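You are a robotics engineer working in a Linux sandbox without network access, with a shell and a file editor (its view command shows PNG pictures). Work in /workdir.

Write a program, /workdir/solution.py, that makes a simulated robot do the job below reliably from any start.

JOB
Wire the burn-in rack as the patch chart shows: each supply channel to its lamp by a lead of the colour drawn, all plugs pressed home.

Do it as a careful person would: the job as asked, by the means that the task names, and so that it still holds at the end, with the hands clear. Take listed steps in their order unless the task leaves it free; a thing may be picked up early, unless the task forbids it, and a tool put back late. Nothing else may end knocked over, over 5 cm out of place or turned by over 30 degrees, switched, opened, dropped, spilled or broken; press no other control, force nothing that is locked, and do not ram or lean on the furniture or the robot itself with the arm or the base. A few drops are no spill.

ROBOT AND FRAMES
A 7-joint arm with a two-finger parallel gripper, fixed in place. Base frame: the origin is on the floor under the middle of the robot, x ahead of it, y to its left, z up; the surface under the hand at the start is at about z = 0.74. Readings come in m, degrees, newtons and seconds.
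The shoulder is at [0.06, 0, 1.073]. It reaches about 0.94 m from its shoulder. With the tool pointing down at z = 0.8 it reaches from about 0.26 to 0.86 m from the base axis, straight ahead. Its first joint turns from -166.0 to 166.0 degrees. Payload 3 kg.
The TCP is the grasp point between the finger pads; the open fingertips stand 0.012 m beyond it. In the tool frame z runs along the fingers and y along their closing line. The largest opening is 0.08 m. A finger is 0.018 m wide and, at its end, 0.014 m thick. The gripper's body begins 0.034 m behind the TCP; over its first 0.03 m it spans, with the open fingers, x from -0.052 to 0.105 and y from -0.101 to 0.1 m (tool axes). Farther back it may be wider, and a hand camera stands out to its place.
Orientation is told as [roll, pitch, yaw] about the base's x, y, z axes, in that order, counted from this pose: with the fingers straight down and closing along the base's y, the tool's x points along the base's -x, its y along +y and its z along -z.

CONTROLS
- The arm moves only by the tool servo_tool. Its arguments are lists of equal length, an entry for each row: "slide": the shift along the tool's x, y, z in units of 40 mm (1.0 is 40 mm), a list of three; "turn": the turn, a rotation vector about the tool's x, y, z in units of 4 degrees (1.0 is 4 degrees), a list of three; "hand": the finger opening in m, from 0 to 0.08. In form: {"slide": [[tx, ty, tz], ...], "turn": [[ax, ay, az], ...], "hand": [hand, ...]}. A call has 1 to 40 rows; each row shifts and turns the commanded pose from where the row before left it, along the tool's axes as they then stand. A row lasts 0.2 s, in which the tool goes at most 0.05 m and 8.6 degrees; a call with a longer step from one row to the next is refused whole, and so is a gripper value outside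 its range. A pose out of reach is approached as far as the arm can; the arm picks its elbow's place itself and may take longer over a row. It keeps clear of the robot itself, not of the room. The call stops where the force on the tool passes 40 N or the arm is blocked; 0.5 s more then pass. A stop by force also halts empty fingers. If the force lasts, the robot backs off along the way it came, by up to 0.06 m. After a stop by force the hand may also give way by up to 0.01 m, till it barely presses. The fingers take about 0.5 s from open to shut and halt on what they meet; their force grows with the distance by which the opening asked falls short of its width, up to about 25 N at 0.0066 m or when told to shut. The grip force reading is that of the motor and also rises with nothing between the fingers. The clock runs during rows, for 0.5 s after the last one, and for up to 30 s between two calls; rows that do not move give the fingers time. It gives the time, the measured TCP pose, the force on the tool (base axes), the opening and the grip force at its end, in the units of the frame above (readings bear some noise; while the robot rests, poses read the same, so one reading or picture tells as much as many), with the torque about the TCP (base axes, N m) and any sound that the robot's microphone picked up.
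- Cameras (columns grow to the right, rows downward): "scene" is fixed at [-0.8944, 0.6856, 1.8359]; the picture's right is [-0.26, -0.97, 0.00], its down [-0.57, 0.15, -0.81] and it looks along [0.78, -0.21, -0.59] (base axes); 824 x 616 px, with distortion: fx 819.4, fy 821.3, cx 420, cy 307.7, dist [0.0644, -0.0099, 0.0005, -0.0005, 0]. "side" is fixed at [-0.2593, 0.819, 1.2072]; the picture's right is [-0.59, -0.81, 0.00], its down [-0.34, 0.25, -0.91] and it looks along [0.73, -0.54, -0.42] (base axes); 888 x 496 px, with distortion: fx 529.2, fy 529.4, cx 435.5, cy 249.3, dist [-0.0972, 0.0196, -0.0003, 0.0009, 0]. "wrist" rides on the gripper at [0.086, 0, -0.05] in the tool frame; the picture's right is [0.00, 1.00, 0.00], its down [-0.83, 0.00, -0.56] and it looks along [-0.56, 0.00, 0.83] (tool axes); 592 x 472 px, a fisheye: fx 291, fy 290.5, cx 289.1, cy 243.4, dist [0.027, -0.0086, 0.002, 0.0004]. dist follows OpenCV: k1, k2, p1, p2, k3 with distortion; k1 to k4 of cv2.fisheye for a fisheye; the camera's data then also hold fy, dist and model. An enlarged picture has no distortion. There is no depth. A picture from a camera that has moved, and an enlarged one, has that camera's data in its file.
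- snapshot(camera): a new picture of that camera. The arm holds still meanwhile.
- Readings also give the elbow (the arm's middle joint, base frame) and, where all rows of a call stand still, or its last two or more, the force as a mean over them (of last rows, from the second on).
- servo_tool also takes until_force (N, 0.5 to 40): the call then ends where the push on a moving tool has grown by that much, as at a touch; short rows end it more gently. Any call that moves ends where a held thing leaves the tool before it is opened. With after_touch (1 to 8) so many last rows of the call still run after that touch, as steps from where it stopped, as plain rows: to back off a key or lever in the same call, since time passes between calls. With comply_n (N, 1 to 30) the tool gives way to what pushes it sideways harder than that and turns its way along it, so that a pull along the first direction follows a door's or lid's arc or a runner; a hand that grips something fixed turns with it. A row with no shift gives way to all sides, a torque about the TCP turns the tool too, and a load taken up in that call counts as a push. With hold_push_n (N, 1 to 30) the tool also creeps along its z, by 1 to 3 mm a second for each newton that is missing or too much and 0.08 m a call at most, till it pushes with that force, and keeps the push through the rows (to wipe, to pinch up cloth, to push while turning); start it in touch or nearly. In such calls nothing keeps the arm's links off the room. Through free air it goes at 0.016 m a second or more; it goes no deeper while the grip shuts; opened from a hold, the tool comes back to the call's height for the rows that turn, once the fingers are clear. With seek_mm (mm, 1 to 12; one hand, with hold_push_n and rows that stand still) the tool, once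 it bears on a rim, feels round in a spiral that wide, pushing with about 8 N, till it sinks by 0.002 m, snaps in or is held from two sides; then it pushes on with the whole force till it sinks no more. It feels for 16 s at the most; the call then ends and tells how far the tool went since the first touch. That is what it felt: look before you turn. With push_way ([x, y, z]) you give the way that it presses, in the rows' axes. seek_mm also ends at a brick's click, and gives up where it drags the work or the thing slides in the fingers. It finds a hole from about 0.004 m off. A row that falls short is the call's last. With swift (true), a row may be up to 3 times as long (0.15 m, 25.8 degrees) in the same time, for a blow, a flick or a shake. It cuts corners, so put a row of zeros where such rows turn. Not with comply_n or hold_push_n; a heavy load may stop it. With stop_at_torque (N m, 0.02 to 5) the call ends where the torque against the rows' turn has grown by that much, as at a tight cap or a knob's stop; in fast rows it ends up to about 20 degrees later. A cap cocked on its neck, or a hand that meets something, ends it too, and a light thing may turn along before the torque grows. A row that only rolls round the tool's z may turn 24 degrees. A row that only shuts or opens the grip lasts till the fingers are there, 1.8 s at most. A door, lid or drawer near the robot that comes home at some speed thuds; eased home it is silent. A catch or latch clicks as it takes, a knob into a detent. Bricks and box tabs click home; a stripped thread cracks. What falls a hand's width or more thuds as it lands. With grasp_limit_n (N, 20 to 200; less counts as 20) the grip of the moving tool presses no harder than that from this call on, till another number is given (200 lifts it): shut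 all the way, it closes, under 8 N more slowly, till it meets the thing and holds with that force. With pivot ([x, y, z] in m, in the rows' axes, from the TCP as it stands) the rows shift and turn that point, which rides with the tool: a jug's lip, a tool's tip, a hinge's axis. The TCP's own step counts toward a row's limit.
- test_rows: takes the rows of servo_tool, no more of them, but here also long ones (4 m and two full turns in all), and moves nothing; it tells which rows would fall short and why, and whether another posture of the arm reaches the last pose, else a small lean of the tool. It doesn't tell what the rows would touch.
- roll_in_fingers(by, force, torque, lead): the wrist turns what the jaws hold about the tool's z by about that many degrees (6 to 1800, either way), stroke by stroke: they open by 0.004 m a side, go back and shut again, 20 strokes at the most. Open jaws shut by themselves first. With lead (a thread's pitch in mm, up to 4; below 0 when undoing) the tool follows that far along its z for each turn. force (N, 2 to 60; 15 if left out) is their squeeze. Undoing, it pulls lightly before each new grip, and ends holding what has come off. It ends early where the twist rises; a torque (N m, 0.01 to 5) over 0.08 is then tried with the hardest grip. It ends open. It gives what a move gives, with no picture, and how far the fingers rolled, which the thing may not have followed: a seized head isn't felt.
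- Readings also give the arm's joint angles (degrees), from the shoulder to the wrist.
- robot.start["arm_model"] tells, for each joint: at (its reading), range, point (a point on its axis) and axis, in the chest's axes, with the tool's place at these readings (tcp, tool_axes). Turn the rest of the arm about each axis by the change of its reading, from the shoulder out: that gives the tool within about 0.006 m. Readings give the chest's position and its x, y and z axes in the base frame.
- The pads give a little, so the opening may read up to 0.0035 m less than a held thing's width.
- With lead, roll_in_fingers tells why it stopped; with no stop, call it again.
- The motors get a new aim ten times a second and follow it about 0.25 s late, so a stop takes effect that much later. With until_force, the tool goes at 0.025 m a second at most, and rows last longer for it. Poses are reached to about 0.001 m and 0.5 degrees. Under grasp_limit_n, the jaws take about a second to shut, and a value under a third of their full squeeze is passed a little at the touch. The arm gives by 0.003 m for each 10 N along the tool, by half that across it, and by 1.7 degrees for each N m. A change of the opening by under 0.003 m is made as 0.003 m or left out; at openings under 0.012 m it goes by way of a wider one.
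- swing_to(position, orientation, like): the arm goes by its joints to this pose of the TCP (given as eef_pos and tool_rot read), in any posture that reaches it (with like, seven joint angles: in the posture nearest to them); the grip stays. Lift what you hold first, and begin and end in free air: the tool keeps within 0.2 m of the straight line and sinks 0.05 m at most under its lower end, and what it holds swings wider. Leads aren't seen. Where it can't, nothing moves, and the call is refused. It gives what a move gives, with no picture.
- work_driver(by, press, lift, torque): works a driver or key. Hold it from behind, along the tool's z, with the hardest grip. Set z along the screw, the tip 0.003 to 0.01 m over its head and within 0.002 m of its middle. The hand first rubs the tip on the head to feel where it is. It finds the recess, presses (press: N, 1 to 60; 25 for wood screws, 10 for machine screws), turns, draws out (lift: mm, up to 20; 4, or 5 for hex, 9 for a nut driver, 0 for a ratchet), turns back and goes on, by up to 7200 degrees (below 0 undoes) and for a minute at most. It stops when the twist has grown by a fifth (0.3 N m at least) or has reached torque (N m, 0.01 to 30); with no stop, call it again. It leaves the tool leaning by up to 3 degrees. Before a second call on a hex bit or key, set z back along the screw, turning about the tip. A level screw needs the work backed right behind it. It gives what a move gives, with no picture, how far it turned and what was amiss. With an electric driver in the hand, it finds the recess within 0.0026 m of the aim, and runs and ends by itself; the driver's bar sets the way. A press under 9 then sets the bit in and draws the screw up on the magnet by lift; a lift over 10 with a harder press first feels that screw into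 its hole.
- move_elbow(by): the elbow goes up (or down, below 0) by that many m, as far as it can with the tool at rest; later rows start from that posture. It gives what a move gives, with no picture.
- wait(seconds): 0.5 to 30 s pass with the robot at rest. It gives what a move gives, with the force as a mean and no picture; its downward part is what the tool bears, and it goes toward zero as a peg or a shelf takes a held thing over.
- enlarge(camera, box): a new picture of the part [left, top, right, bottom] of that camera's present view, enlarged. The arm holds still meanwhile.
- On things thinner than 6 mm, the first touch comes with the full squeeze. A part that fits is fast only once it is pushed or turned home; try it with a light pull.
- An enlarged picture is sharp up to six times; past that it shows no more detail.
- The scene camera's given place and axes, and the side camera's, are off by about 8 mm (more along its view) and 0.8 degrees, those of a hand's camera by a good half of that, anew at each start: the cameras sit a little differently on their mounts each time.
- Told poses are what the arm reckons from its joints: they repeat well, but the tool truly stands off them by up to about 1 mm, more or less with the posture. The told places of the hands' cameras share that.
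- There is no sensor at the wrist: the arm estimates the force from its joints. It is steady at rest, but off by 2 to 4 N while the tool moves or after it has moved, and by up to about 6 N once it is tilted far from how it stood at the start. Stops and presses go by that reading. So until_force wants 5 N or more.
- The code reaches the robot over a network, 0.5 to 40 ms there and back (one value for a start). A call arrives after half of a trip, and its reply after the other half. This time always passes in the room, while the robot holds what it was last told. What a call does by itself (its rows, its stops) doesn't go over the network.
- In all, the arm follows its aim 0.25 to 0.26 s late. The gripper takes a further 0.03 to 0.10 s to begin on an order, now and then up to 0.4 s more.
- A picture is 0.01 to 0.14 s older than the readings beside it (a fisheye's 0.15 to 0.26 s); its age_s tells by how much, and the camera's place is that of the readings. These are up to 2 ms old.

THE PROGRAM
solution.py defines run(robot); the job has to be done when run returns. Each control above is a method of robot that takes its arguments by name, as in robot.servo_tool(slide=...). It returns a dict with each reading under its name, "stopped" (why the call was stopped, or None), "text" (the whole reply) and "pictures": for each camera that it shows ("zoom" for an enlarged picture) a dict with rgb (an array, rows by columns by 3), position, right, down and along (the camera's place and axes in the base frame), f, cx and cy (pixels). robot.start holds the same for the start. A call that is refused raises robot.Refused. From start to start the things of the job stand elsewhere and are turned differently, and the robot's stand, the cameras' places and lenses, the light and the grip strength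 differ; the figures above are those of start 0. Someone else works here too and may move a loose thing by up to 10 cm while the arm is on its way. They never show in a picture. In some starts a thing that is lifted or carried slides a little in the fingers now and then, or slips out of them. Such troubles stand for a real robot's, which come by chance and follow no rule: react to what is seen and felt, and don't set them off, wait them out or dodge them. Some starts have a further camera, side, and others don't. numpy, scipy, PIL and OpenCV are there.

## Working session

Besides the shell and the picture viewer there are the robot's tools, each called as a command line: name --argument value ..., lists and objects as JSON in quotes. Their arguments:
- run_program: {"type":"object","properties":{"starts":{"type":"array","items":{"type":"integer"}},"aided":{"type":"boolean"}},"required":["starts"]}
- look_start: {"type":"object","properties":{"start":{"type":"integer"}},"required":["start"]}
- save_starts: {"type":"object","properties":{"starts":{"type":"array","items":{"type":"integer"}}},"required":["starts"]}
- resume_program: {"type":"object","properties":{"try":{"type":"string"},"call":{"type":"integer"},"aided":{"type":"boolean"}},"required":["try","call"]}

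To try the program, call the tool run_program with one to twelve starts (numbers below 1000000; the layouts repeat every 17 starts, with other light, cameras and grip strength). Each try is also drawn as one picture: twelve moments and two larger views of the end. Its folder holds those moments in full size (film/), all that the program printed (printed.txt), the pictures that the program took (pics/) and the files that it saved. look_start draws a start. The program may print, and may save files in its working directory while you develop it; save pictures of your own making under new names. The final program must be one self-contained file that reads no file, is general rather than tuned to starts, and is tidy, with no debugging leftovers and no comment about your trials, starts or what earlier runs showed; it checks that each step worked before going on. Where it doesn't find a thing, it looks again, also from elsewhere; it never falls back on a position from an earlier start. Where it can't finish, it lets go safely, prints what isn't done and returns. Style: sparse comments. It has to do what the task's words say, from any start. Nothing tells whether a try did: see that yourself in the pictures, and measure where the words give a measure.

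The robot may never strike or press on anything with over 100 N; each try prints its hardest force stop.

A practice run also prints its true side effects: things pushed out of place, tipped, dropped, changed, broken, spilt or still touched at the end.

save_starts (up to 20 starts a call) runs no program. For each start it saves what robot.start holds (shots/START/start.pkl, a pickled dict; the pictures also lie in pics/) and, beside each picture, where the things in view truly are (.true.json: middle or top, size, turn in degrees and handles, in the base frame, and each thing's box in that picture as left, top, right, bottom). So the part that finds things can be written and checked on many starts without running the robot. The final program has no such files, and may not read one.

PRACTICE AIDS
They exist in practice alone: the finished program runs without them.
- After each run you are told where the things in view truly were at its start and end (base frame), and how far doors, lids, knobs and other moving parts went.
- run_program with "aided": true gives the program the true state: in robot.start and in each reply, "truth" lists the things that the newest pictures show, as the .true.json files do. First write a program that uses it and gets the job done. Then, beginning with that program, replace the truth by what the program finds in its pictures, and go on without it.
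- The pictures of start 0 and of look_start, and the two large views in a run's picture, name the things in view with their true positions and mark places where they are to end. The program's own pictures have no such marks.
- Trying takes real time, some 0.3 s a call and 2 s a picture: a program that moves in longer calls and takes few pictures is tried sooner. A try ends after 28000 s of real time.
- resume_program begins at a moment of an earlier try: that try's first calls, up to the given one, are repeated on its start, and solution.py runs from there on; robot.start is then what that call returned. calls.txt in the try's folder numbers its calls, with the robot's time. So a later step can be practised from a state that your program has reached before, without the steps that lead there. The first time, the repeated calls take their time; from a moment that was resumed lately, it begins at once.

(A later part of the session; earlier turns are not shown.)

View /workdir/view/b.png

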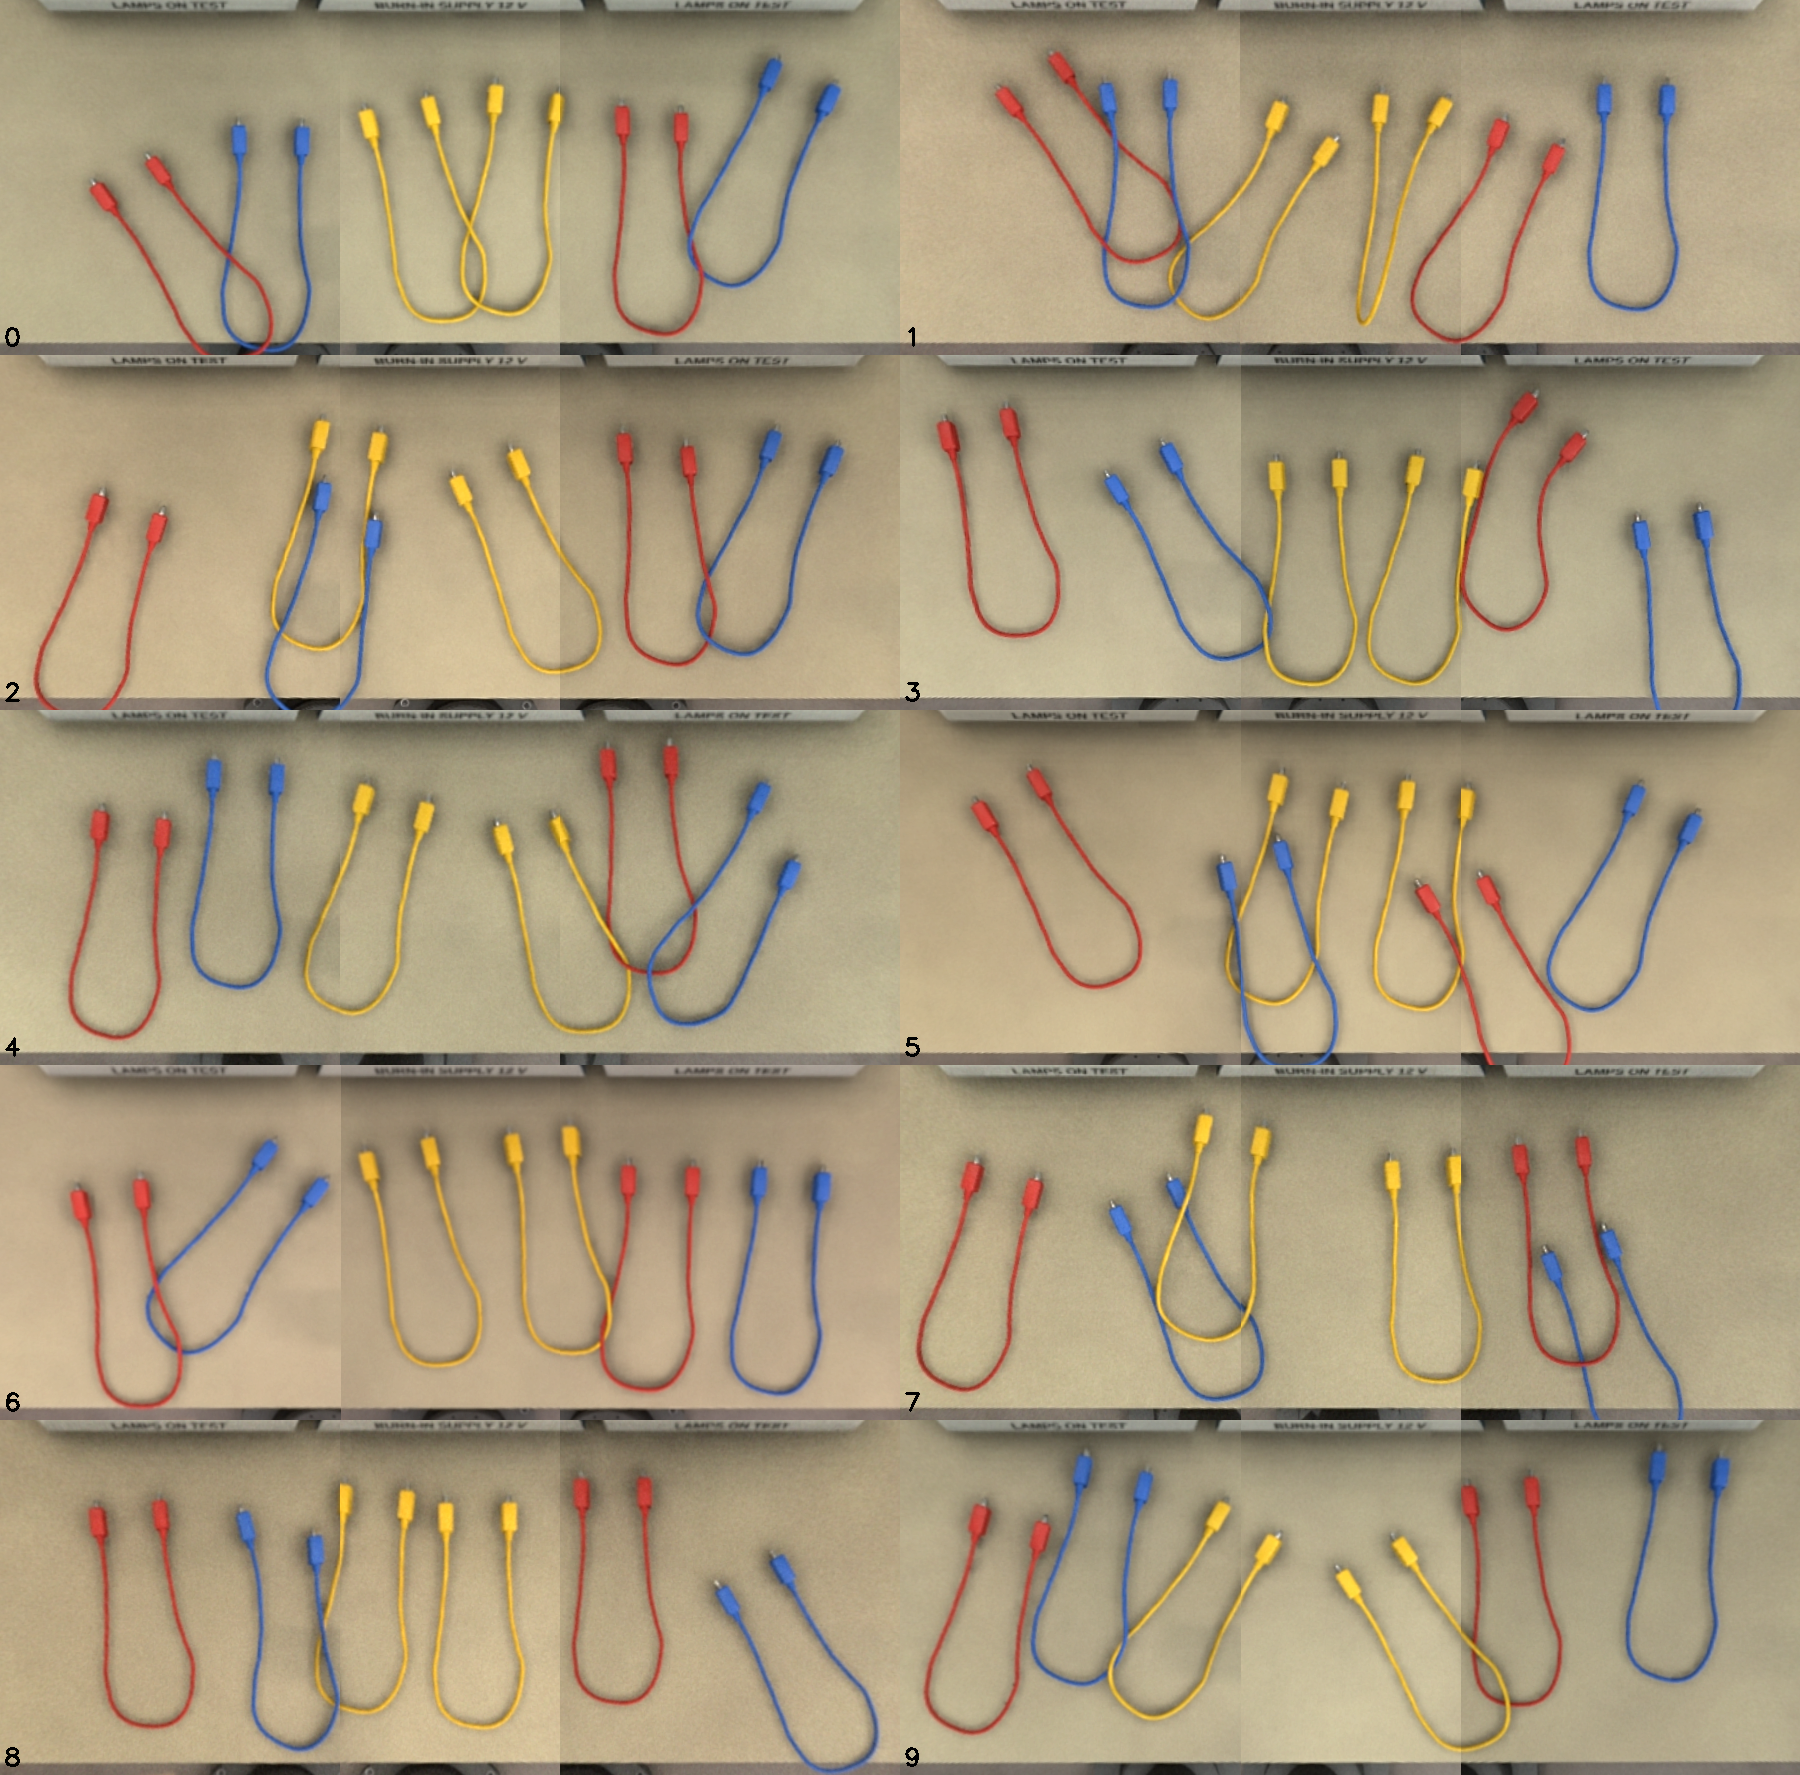

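View /workdir/view/a.png

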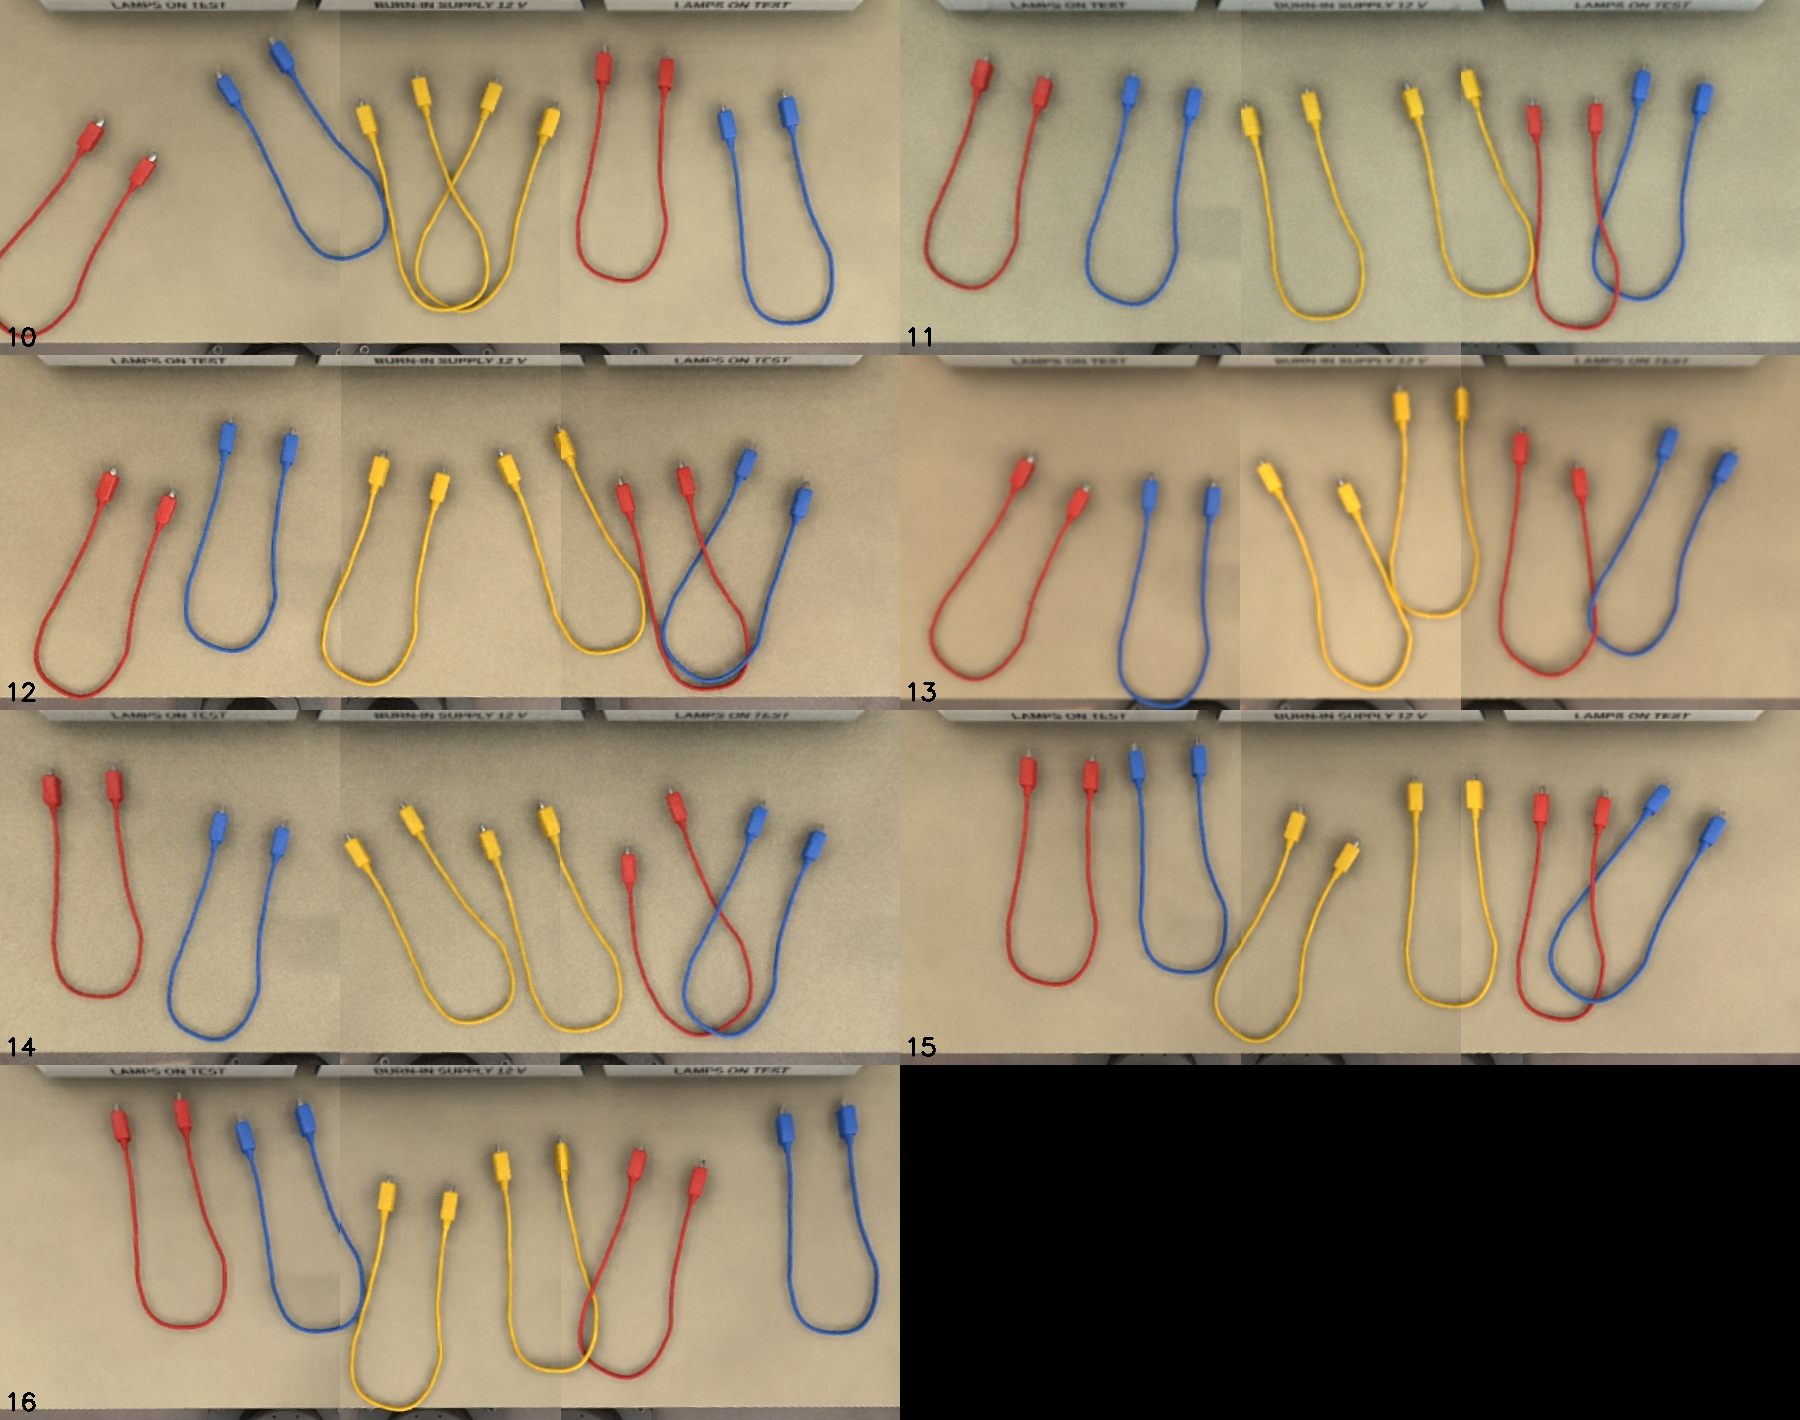

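```bash
cd /workdir; grep -h -A1 '   depth\|^CONNECT' runs/011_start77/log.txt | grep -v '^--' | grep 'CONNECT\|depth\|snap' | cut -c1-110 | awk '/CONNECT/{printf "\n%s %s ", $2,$(NF-2)} /depth/{printf "%s", $0} /snap/{printf " | %s", substr($0,18,70)}'; echo; sed -n '/^CONNECT red.* 5 try 1/,/^CONNECT red.* 5 try 4/p' runs/011_start67/log.txt | grep -A5 ASIDE | cut -c1-190; grep -A5 ASIDE runs/011_start66/log.txt | grep 'ASIDE\|FAILED' | cut -c1-170; grep -B5 -A1 '#298' runs/011_start67/log.txt | cut -c1-200; sed -n '/^CONNECT red.* 5 try 2/,/^STOCK/p' runs/011_start63/log.txt | tail -19 | cut -c1-150
```

```text
blue 6    depth 2.2 F [-8.92 -2.38 -2.  ]
blue E    depth 1.9 F [-10.75   1.16   0.4 ]
red 5    depth 2.8 F [-7.72 -3.31 -0.1 ]
red F    depth 2.0 F [-9.2  -1.39 -1.  ]
yellow 3    depth 2.3 F [-8.  -3.3 -1.3]
yellow D    depth 2.2 F [-7.29 -1.75 -2.3 ]
blue A    depth 3.3 F [-7.36 -4.51  0.1 ]
blue 2    depth 3.1 F [-7.64 -2.24 -0.7 ]
yellow C    depth 3.9 F [-8.28 -3.02 -1.6 ]
yellow 4    depth 2.7 F [-9.76 -1.96 -1.1 ]
red 1    depth 2.4 F [-9.34 -3.09 -0.2 ]
red B    depth 4.1 F [-7.5 -1.4 -1.5]
  ASIDE [-53.75  35.47  13.01] yaw -36 slide [0. 0. 0.] cost 26.4 to [-100.   -225.04    7.  ]
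  #357 t=612/1012 to [-107.2 -175.    72. ] err [ 0.7 -0.1 -0. ] yaw -36 F [0. 1. 1.] gap 26.5 J 33 33 -6 112 6 33 12  
  #358 t=615/1014 to [-107.2 -175.    23. ] err [ 0.1  0.2 -0.5] yaw -36 F [-0.  0.  1.] gap 26.5 J 32 39 -5 111 7 29 12  
  #359 t=616/1019 to [-107.1 -174.9   22.8] err [ 0.2  0.1 -0.2] yaw -36 F [0. 0. 1.] gap 4.1 J 32 39 -5 111 7 29 12  
  #360 t=618/1024 to [-164.4 -224.3   25. ] err [50.8 42.1  6.8] yaw -30 F [4. 1. 1.] gap 4.1 J 31 38 -5 112 5 29 7  FAILED stopped in row 6: the force on the tool changed by as much as was 
  #361 t=619/1027 to [-113.6 -182.2   31.8] err [-0.7  0.3 -0.3] yaw -30 F [1. 0. 1.] gap 26.2 J 30 38 -4 112 5 29 6  
--
  ASIDE [-42.3   27.19  13.8 ] yaw -33 slide [-17.66  11.36   0.  ] cost 21.4 to [-100.   -226.41    7.  ]
  #378 t=650/1068 to [-114.9 -172.6   72. ] err [ 0.4  0.6 -0.6] yaw -33 F [ 1. -1.  2.] gap 26.2 J 31 32 -4 114 4 33 11  
  #379 t=653/1071 to [-114.9 -172.6   23.7] err [0.3 0.7 0.2] yaw -33 F [-1.  2.  1.] gap 26.2 J 31 38 -4 112 5 28 11  
  #380 t=655/1072 to [ -97.3 -183.9   23.7] err [-0.2  0.3  0.2] yaw -33 F [-3.  1.  0.] gap 26.2 J 30 41 -4 108 5 31 10  
  #381 t=661/1085 to [ -97.4 -183.8   23.9] err [ 0.9 -0.7  0.2] yaw -33 F [ 1.  0. -0.] gap 4.8 J 29 41 -3 108 5 30 10  
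  #382 t=663/1089 to [-150.3 -226.4   25.7] err [50.6 39.3  6.4] yaw -29 F [ 3. -1.  0.] gap 4.8 J 29 39 -3 109 4 31 7  FAILED stopped in row 5: the force on the tool changed by as much as w
--
  ASIDE [-68.9   36.91  13.79] yaw -35 slide [0. 0. 0.] cost 19.2 to [-100.   -220.75    7.  ]
  #400 t=694/1132 to [-120.3 -169.2   72. ] err [-0.2  0.2  0.2] yaw -35 F [ 0.  0. -1.] gap 25.8 J 29 31 -2 116 2 32 15  
  #401 t=697/1133 to [-120.3 -169.2   23.6] err [-0.2  0.3  0.6] yaw -35 F [-0. -0. -1.] gap 25.8 J 28 37 -2 114 2 27 14  
  #402 t=699/1135 to [-120.4 -169.    23.9] err [-0.   0.2  0.3] yaw -35 F [-0. -0. -1.] gap 3.4 J 28 37 -2 114 2 27 14  
  #403 t=700/1139 to [-177.9 -214.6   25.6] err [50.1 36.5  7.8] yaw -31 F [ 2. -1.  0.] gap 3.4 J 27 36 -1 116 1 27 10  FAILED stopped in row 7: the force on the tool changed by as much as 
  #404 t=702/1141 to [-127.8 -178.1   33.4] err [-0.9 -0.1 -0.5] yaw -31 F [-1. -1.  0.] gap 26.2 J 27 36 -1 116 1 27 10  
  ASIDE [-99.09  38.91   6.14] yaw -254 slide [-9.92 33.57  0.  ] cost 31.0 to [-100.    -72.39    7.  ]
  #328 t=579/949 to [-198.4 -119.7   13.7] err [0.1 0.1 2. ] yaw -254 F [-0.  1.  0.] gap 26.0 J -4 36 20 124 -30 24 -110  FAILED stopped in row 13: the force on the tool
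  #330 t=581/954 to [-188.5 -153.3   13.7] err [-7.3 25.6  2. ] yaw -254 F [-1.  1.  1.] gap 26.0 J -5 36 20 123 -30 25 -111  FAILED stopped in row 4: the force on the to
  ASIDE [-98.29  39.89   5.11] yaw -4 slide [-13.96   1.04   0.  ] cost 30.7 to [-100.    -72.85    7.  ]
  #350 t=621/1016 to [-201.6 -151.6   13.7] err [ 0.9 -0.1  3.8] yaw -4 F [-1.  1.  3.] gap 25.9 J 6 34 8 123 -12 22 -15  FAILED stopped in row 14: the force on the tool 
  #352 t=623/1021 to [-187.7 -152.6   13.7] err [-10.1   0.3   3.7] yaw -4 F [-2.  1.  2.] gap 26.0 J 6 35 8 122 -13 23 -15  FAILED stopped in row 3: the force on the too
  ASIDE [-98.27  41.55   6.05] yaw -64 slide [ 30.93 -62.79   0.  ] cost 31.4 to [-100.    -72.58    7.  ]
  ASIDE [-49.56  -3.86  17.58] yaw 7 slide [0. 0. 0.] cost 15.9 to [-100.    -50.01    7.  ]
  #474 t=849/1340 to [-149.7  -50.7   32.6] err [ 23.9 -25.6   6.9] yaw 6 F [ 2.  1. -0.] gap 4.3 J 14 35 11 116 -13 28 -15  FAILED stopped in row 6: the force on the too
  ASIDE [-48.84  -9.53  17.05] yaw 8 slide [6.94 0.93 0.  ] cost 21.7 to [-100.    -41.95    7.  ]
  #496 t=889/1399 to [-149.7  -39.8   31.6] err [ 21.7 -32.5   7.4] yaw 4 F [ 3.  0. -1.] gap 6.0 J 13 35 12 116 -14 28 -12  FAILED stopped in row 6: the force on the too
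  ASIDE [-89.75 -18.69  12.85] yaw -110 slide [-16.64 -46.09   0.  ] cost 31.2 to [-100.    -40.94    7.  ]
  #518 t=932/1461 to [-191.   -52.4   27.6] err [ 21.2 -28.1   7.6] yaw -111 F [ 3.  0. -0.] gap 4.0 J 33 31 -8 124 10 24 83  FAILED stopped in row 6: the force on the to
  ASIDE [-50.55   1.63  11.23] yaw -2 slide [ 7.   -0.23  0.  ] cost 25.0 to [-100.    -37.86    7.  ]
  #540 t=972/1513 to [-150.6  -37.9   25.5] err [ 18.5 -31.6   7.8] yaw -1 F [ 5. -0.  0.] gap 4.6 J 17 35 8 117 -10 27 -9  FAILED stopped in row 7: the force on the tool
  ASIDE [-50.52   1.79  14.11] yaw -2 slide [0. 0. 0.] cost 33.1 to [-100.   -107.17    7.  ]
  #604 t=1081/1651 to [-150.6 -107.2   29.3] err [26.7 38.4  7. ] yaw -1 F [3. 0. 1.] gap 5.2 J 13 36 12 115 -15 29 -6  FAILED stopped in row 7: the force on the tool cha
  #293 t=503/822 to [ -30.  -462.6  140. ] err [-1.3 11.9  0.4] yaw 0 F [ 0. -0.  1.] gap 26.2 J 12 73 -8 28 8 78 -37  
  #295 t=505/825 to [ -46.6 -392.6   80. ] err [ 0.3  1.9 -0.2] yaw 0 F [ 0. -0.  1.] gap 26.2 J 15 54 -5 74 10 46 -39  
  inspect 296 [ -46.66 -393.07    7.17] yaw -41 pitch 1 [0.86, 0.92, 0.88, 0.92] 
  grasp [ -48.92 -391.1    15.62] slide [0. 0. 0.] cost 12.0 clutter 142
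  #297 t=507/830 to [ -63.6 -387.7   72. ] err [ 0.4  0.2 -0.1] yaw -13 F [0. 0. 1.] gap 35.4 J 17 48 -6 88 18 29 -33  
  #298 t=510/832 to [ -48.9 -391.1   15.6] err [ 0.5  0.3 -0. ] yaw -13 F [1. 2. 3.] gap 35.4 J 16 58 -5 81 18 28 -33  FAILED stopped in row 14: the force on the tool passed its limit at 40 N (the rea
  #299 t=511/832 to [ -48.4 -390.8   16.3] err [-0.   0.1  0.2] yaw -13 F [1. 1. 2.] gap 35.4 J 16 57 -5 81 18 28 -33  
  #347 t=614/1027 to [-196.6 -121.3   16. ] err [0.3 0.4 0.8] yaw 36 F [-0. -2.  1.] gap 35.2 J -14 32 26 137 6 8 -79  
  #348 t=615/1029 to [-196.5 -121.1   16.4] err [0.2 0.3 0.3] yaw 36 F [-0. -2.  1.] gap 13.1 J -14 32 26 137 6 8 -79  
  #349 t=617/1034 to [-196.6 -121.3   72. ] err [-0.1  0.2  0.2] yaw 36 F [ 0. -2. -0.] gap 13.1 J -17 23 31 139 11 14 -80  
  #350 t=621/1047 to [-38.8 -63.   72. ] err [ 0.2 -0.2  0.5] yaw 0 F [ 1. -1. -0.] gap 13.1 J 26 32 2 118 8 14 -25  
  #351 t=622/1051 to [-38.8 -63.   51.2] err [-0.  -0.   0.3] yaw -0 F [-1. -2. -0.] gap 13.1 J 25 35 3 117 9 13 -25  
   held [ 0.45 -0.    9.39] -> [-0.13  0.8   8.78] pitch 0.0 -> -3.9 [0.86] 
  #353 t=624/1058 to [-28.8 -63.   50.3] err [-0.  -0.4  0.2] yaw -0 F [-0. -1. -1.] gap 13.1 J 22 37 6 117 10 8 -27  
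  #354 t=626/1063 to [-19.8 -63.   50.3] err [-3.3 -1.3 -0. ] yaw -0 F [-10.  -2.   2.] gap 13.1 J 23 37 6 116 10 9 -27  
   depth 2.7 F [-10.18  -2.13   2.1 ]
  #355 t=628/1070 to [-10.3 -63.   50.3] err [-8.4 -0.9 -0.3] yaw -0 F [-28.   0.   6.] gap 13.1 J 23 38 5 115 10 10 -26 snap 
  #356 t=629/1073 to [-16.6 -63.   50.3] err [-2.4 -1.  -0.5] yaw -0 F [-10.  -0.   2.] gap 13.1 J 23 38 5 115 10 9 -27  
  OUTCOME home
  #357 t=632/1078 to [-16.6 -63.   50.3] err [-3.  -1.1 -0.4] yaw -0 F [-1. -1.  0.] gap 25.9 J 23 38 6 115 10 9 -27  
  #358 t=633/1081 to [-26.7 -64.1  82. ] err [2.9 1.2 0.1] yaw -0 F [-1. -3. -2.] gap 26.2 J 23 33 5 118 9 12 -26  
  #359 t=634/1083 to [-70.  -62.9 150. ] err [ 0.1  0.  -0.1] yaw 0 F [-1. -1. -1.] gap 26.2 J 28 20 0 120 3 33 -20  
  #360 t=636/1085 to [-115 -220  270] err [ 0.5 -0.   0.5] yaw 0 F [2. 1. 2.] gap 26.2 J 20 24 -7 92 -4 76 -29  
  #362 t=638/1089 to [-115    0  270] err [-0.   0.1 -0.2] yaw -0 F [-0. -0.  1.] gap 26.2 J 32 10 1 112 -3 72 -9  
  #364 t=640/1092 to [-115  220  270] err [-0.4  0.1 -0.6] yaw -0 F [-1. -2.  1.] gap 26.2 J 44 10 11 112 0 72 10  
STOCK 365
```

```bash
cd /workdir && ls && ls dev src runs | head -120 && wc -l src/*.py && cat src/a_core.py
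```

```text
__pycache__
dev
log.txt
pics
runs
shots
solution.py
src
start0
view
dev:
ba.py
base.py
build.sh
cam.py
col.py
dbg_head.py
e1.py
e2.py
e3.py
e4.py
ed.py
m1.py
m2.py
mont.py
off.py
plan.pkl
sum.sh
t_chart.py
t_col.py
t_held.py
t_init.py
t_insp.py
t_leads.py
t_mask.py
t_over.py
t_pads.py
t_plan.py
t_plug.py
t_seq.py
t_stock.py
t_trace.py
t_x.py
x1.py

runs:
002_start0
003_start0
003_start1
003_start14
003_start16
004_start0
006_start1
006_start10
006_start14
007_start0
007_start1
007_start10
008_start0
008_start2
008_start3
008_start4
008_start5
008_start6
009_start4
009_start5
010_start54
010_start55
010_start56
010_start58
010_start59
010_start60
011_start62
011_start63
011_start64
011_start65
011_start66
011_start67
011_start77

src:
a_core.py
b_rack.py
c_leads.py
d_hand.py
e_job.py
  281 src/a_core.py
  185 src/b_rack.py
  308 src/c_leads.py
  258 src/d_hand.py
  277 src/e_job.py
 1309 total
"""Wire a burn-in rack as its patch chart shows.

Lengths are in mm and angles in degrees. Once the rack is found, everything is told in the rack's
frame: x into the panels, y to the left along them, z up from the bench.
"""
import itertools
import re
from collections import Counter
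from contextlib import suppress
from dataclasses import dataclass, replace
from functools import cached_property

import cv2
import numpy as np
from scipy.ndimage import map_coordinates
from scipy.optimize import least_squares, linear_sum_assignment
from scipy.spatial.transform import Rotation

BENCH_Z = 740.0
UP = np.array([0.0, 0.0, 1.0])
HAND_DOWN = np.diag([-1.0, 1.0, -1.0])
COLOURS = ("red", "yellow", "blue")

SOCKET_NAMES = "ABC123456DEF"
SOCKET_Y = np.array([365.0, 280, 195, 105, 63, 21, -21, -63, -105, -195, -280, -365])
SOCKET_Z, SOCKET_WIDTH = 42.0, 6.4
SOCKETS = np.column_stack([np.zeros(12), SOCKET_Y, np.full(12, SOCKET_Z)])
CHANNELS, LAMPS = (3, 4, 5, 6, 7, 8), (0, 1, 2, 9, 10, 11)
RACK_TOP, LAMP_FRONT, LAMP_TOP = 75.0, 24.0, 125.0

# A plug, measured from the middle of its body toward the pin.
HALF_WIDTH, NOSE, TIP, TAIL = 7.0, 13.0, 23.0, -23.0
CABLE_RADIUS, CABLE_LENGTH = 2.3, 423.0

TILT = 14.0  # keeps the hand off the lamps and its camera off the bench


class Stuck(Exception):
    """The job cannot go on."""


def heading(yaw):
    return np.array([np.cos(np.radians(yaw)), np.sin(np.radians(yaw)), 0.0])


def bearing(v):
    return float(np.degrees(np.arctan2(v[1], v[0])))


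def wrap(angle):
    return (angle + 180.0) % 360.0 - 180.0


def attitude(yaw, pitch=0.0, roll=0.0):
    """Axes whose x points along yaw and rises by pitch."""
    return Rotation.from_euler("xyz", [roll, -pitch, yaw], degrees=True).as_matrix()


def hand_axes(yaw, tilt=0.0, roll=0.0):
    """Tool axes with the camera trailing and the fingers leaning forward by tilt."""
    return attitude(yaw, tilt, roll) @ HAND_DOWN


def turned(rotvec):
    return Rotation.from_rotvec(rotvec).as_matrix()


def sample(image, uv, outside=0.0):
    uv = np.asarray(uv)
    return map_coordinates(image, [uv[..., 1], uv[..., 0]], order=1, cval=outside)


class View:
    """A picture with its camera's place."""

    def __init__(self, picture, position, axes):
        self.picture, self.position, self.axes = picture, position, axes
        self.rgb = np.asarray(picture["rgb"])
        self.focal = np.array([picture["f"], picture.get("fy", picture["f"])], float)
        self.middle = np.array([picture["cx"], picture["cy"]], float)
        self.fisheye = picture.get("model") == "fisheye"
        self.dist = np.array(picture.get("dist", np.zeros(5)), float)
        self.hidden = None
        self._edges = {}

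    def project(self, points):
        c = (np.asarray(points, float) - self.position) @ self.axes
        k, across = self.dist, np.hypot(c[..., 0], c[..., 1]) + 1e-9
        if self.fisheye:
            a = np.minimum(np.arctan2(across, c[..., 2]), 1.6)
            r = a * (1 + a**2 * (k[0] + a**2 * (k[1] + a**2 * (k[2] + a**2 * k[3]))))
        else:
            a = np.minimum(across / np.maximum(c[..., 2], 1e-6), 1.6)
            r = a * (1 + a**2 * (k[0] + a**2 * k[1]))
        return c[..., :2] * (r / across)[..., None] * self.focal + self.middle

    def rays(self, uv):
        flat = ((np.asarray(uv, float) - self.middle) / self.focal).reshape(-1, 1, 2)
        undistort = cv2.fisheye.undistortPoints if self.fisheye else cv2.undistortPoints
        flat = undistort(flat, np.eye(3), self.dist).reshape(-1, 2)
        rays = np.column_stack([flat, np.ones(len(flat))]) @ self.axes.T
        return rays / np.linalg.norm(rays, axis=1, keepdims=True)

    def on_level(self, uv, z):
        rays = self.rays(uv)
        return self.position + rays * ((z - self.position[2]) / np.minimum(rays[:, 2:], -1e-3))

    def pixel_size(self, points):
        return np.linalg.norm(points - self.position, axis=-1) / self.focal[0]

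    def warp(self, image, points):
        uv = self.project(points).astype(np.float32)
        return cv2.remap(image, uv[..., 0], uv[..., 1], cv2.INTER_LINEAR)

    def shows(self, points):
        """Whether the points lie in the picture, away from its rim and from the hand."""
        uv = self.project(points)
        seen = np.all((uv > 2) & (uv < np.array(self.rgb.shape[1::-1]) - 3), axis=-1)
        if self.fisheye:
            off = (uv - self.middle) / self.focal
            seen &= (np.linalg.norm(off, axis=-1) < 0.99) & (off[..., 1] < 0.28)
        return seen & ~self.hidden(points) if self.hidden else seen

    @cached_property
    def grey(self):
        return cv2.GaussianBlur(cv2.cvtColor(self.rgb, cv2.COLOR_RGB2GRAY).astype(np.float32), (0, 0), 0.6)

    @cached_property
    def tint(self):
        """For each colour, how far each pixel has it: 0.5 at a lead's outline."""
        r, g, b = cv2.split(cv2.GaussianBlur(self.rgb.astype(np.float32), (0, 0), 0.6))
        bright = np.maximum(np.maximum(r, g), b) + 6
        strength = {"red": ((r - np.maximum(g, b)) / bright - 0.34) / 0.4,
                    "yellow": ((np.minimum(r, g) - b) / bright - 0.37) / 0.3,
                    "blue": ((b - np.maximum(r, g)) / bright - 0.17) / 0.4}
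        return {colour: np.clip(0.5 + s, 0, 1) for colour, s in strength.items()}

    @cached_property
    def other_tints(self):
        return {colour: np.maximum(*(self.tint[c] for c in COLOURS if c != colour)) for colour in COLOURS}

    def edges(self, colour):
        """Distance in pixels to that colour's outline (negative inside) and to the other colours."""
        if colour not in self._edges:
            fine = cv2.resize(self.tint[colour], None, fx=2, fy=2, interpolation=cv2.INTER_LINEAR) > 0.5
            signed = np.where(fine, 0.5 - distance_to(~fine), distance_to(fine) - 0.5)
            self._edges[colour] = (cv2.resize(signed, self.rgb.shape[1::-1], interpolation=cv2.INTER_AREA) / 2,
                                   distance_to(self.other_tints[colour] > 0.5))
        return self._edges[colour]


def distance_to(mask):
    return np.minimum(cv2.distanceTransform((~mask).astype(np.uint8), cv2.DIST_L2, cv2.DIST_MASK_PRECISE), 1e3)


class Arm:
    """The robot, moved and read in a frame of our choice."""

    def __init__(self, robot):
        self.robot, self.reply = robot, robot.start
        self.camera_error = np.zeros(6)
        self.opening, self.heard = self.gap, ""
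        self.use_base_frame()
        view = self.view_of(robot.start["pictures"]["wrist"])
        self.camera = View(view.picture, (view.position - self.position) @ self.axes, self.axes.T @ view.axes)

    def use_base_frame(self):
        self.origin, self.turn = np.array([0.0, 0.0, BENCH_Z]), np.eye(3)
        self.aim_at_rest()

    def shift_frame(self, origin, yaw):
        self.origin, self.turn = self.origin + self.turn @ origin, self.turn @ attitude(yaw)
        self.aim_at_rest()

    def aim_at_rest(self):
        self.aim, self.aim_axes = self.position, self.axes

    @property
    def position(self):
        return (np.array(self.reply["eef_pos"]) * 1000 - self.origin) @ self.turn

    @property
    def axes(self):
        return self.turn.T @ Rotation.from_euler("xyz", self.reply["tool_rot"], degrees=True).as_matrix() @ HAND_DOWN

    @property
    def yaw(self):
        return bearing(self.axes[:, 1]) - 90.0

    @property
    def force(self):
        return np.array(self.reply["contact_force"]) @ self.turn

    @property
    def gap(self):
        return self.reply["finger_gap"] * 1000

    def rows(self, poses, step, swing):
        rows, (place, axes) = [], (self.aim, self.aim_axes)
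        for goal, goal_axes in poses:
            rotvec = Rotation.from_matrix(axes.T @ goal_axes).as_rotvec()
            count = int(np.ceil(max(np.linalg.norm(goal - place) / step,
                                    np.degrees(np.linalg.norm(rotvec)) / swing, 1e-6)))
            for i in range(count):
                slide = (goal - place) @ axes @ turned(rotvec * i / count) / count
                rows.append(((slide / 40).tolist(), (np.degrees(rotvec) / count / 4).tolist()))
            place, axes = goal, goal_axes
        return rows

    def follow(self, poses, opening=None, step=45.0, swing=8.0, rest=2, **options):
        """Go through the poses; False if the arm was stopped or fell short."""
        poses = [(np.array(place, float), axes) for place, axes in poses]
        self.opening = self.opening if opening is None else opening
        rows = self.rows(poses, step, swing) + [([0, 0, 0], [0, 0, 0])] * rest
        self.heard = ""
        for first in range(0, len(rows), 40):
            slides, turns = zip(*rows[first:first + 40])
            self.reply = self.robot.servo_tool(slide=list(slides), turn=list(turns),
                                               hand=[self.opening / 1000] * len(slides), **options)
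            self.heard += " ".join(re.findall(r"heard: (.*)", self.reply["text"]))
            if self.reply["stopped"]:
                self.aim_at_rest()
                return False
        self.aim, self.aim_axes = poses[-1]
        slack = Rotation.from_matrix(self.aim_axes.T @ self.axes).as_rotvec()
        if np.linalg.norm(self.position - self.aim) > 15 or np.linalg.norm(slack) > 0.09:
            self.aim_at_rest()
            return False
        if rest and np.linalg.norm(self.force) < 5:  # in free air, what is left over is drift of the aim
            drift = self.position - self.aim
            self.aim = self.aim + drift * (0.5 if np.linalg.norm(drift) < 2 else 0.9)
            self.aim_axes = self.aim_axes @ turned(slack / 2)
        return True

    def go(self, place=None, axes=None, **options):
        return self.follow([(self.aim if place is None else place, self.aim_axes if axes is None else axes)], **options)

    def grip(self, opening):
        return self.go(opening=opening, rest=3)

    def untwist(self):
        """In free air, bring the elbow back over the arm if it has wandered to one side."""
        place, angles = list(self.reply["eef_pos"]), list(self.reply["tool_rot"])
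        if abs(self.reply["joint angles"][2]) > 50:
            with suppress(self.robot.Refused):
                self.reply = self.robot.swing_to(position=place, orientation=angles,
                                                 like=[bearing(place), 0, 0, 120, 0, 60, bearing(place) - angles[2]])
            self.aim_at_rest()
            dbg('UNTWIST', self.reply['joint angles'])  #DBG

    def look_from(self, place, axes):
        self.go(place, axes, rest=3)
        return self.look()

    def view_of(self, picture, on_hand=True):
        position = (np.array(picture["position"]) * 1000 - self.origin) @ self.turn
        u, _, vt = np.linalg.svd(np.array([picture["right"], picture["down"], picture["along"]]).T)
        view = View(picture, position, self.turn.T @ u @ vt)
        view.tool_axes = self.axes
        return remounted(view, self.camera_error) if on_hand else view

    def look(self):
        return self.view_of(self.robot.snapshot(camera="wrist")["pictures"]["wrist"])

    def look_closely(self, points, margin):
        """An enlarged picture of those points."""
        uv = self.camera.project((points - self.position) @ self.axes)
        low = np.maximum(uv.min(axis=0) - margin, 0)
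        high = np.minimum(uv.max(axis=0) + margin, self.camera.rgb.shape[1::-1])
        box = [int(v) for v in (*low, *high)]
        return self.view_of(self.robot.enlarge(camera="wrist", box=box)["pictures"]["zoom"])


def remounted(view, error):
    """The view of a hand camera that is off by error: a shift and a rotation vector, in tool axes."""
    tool = view.tool_axes
    moved = View(view.picture, view.position + tool @ error[:3], turned(tool @ np.radians(error[3:])) @ view.axes)
    moved.tool_axes = tool
    return moved
```

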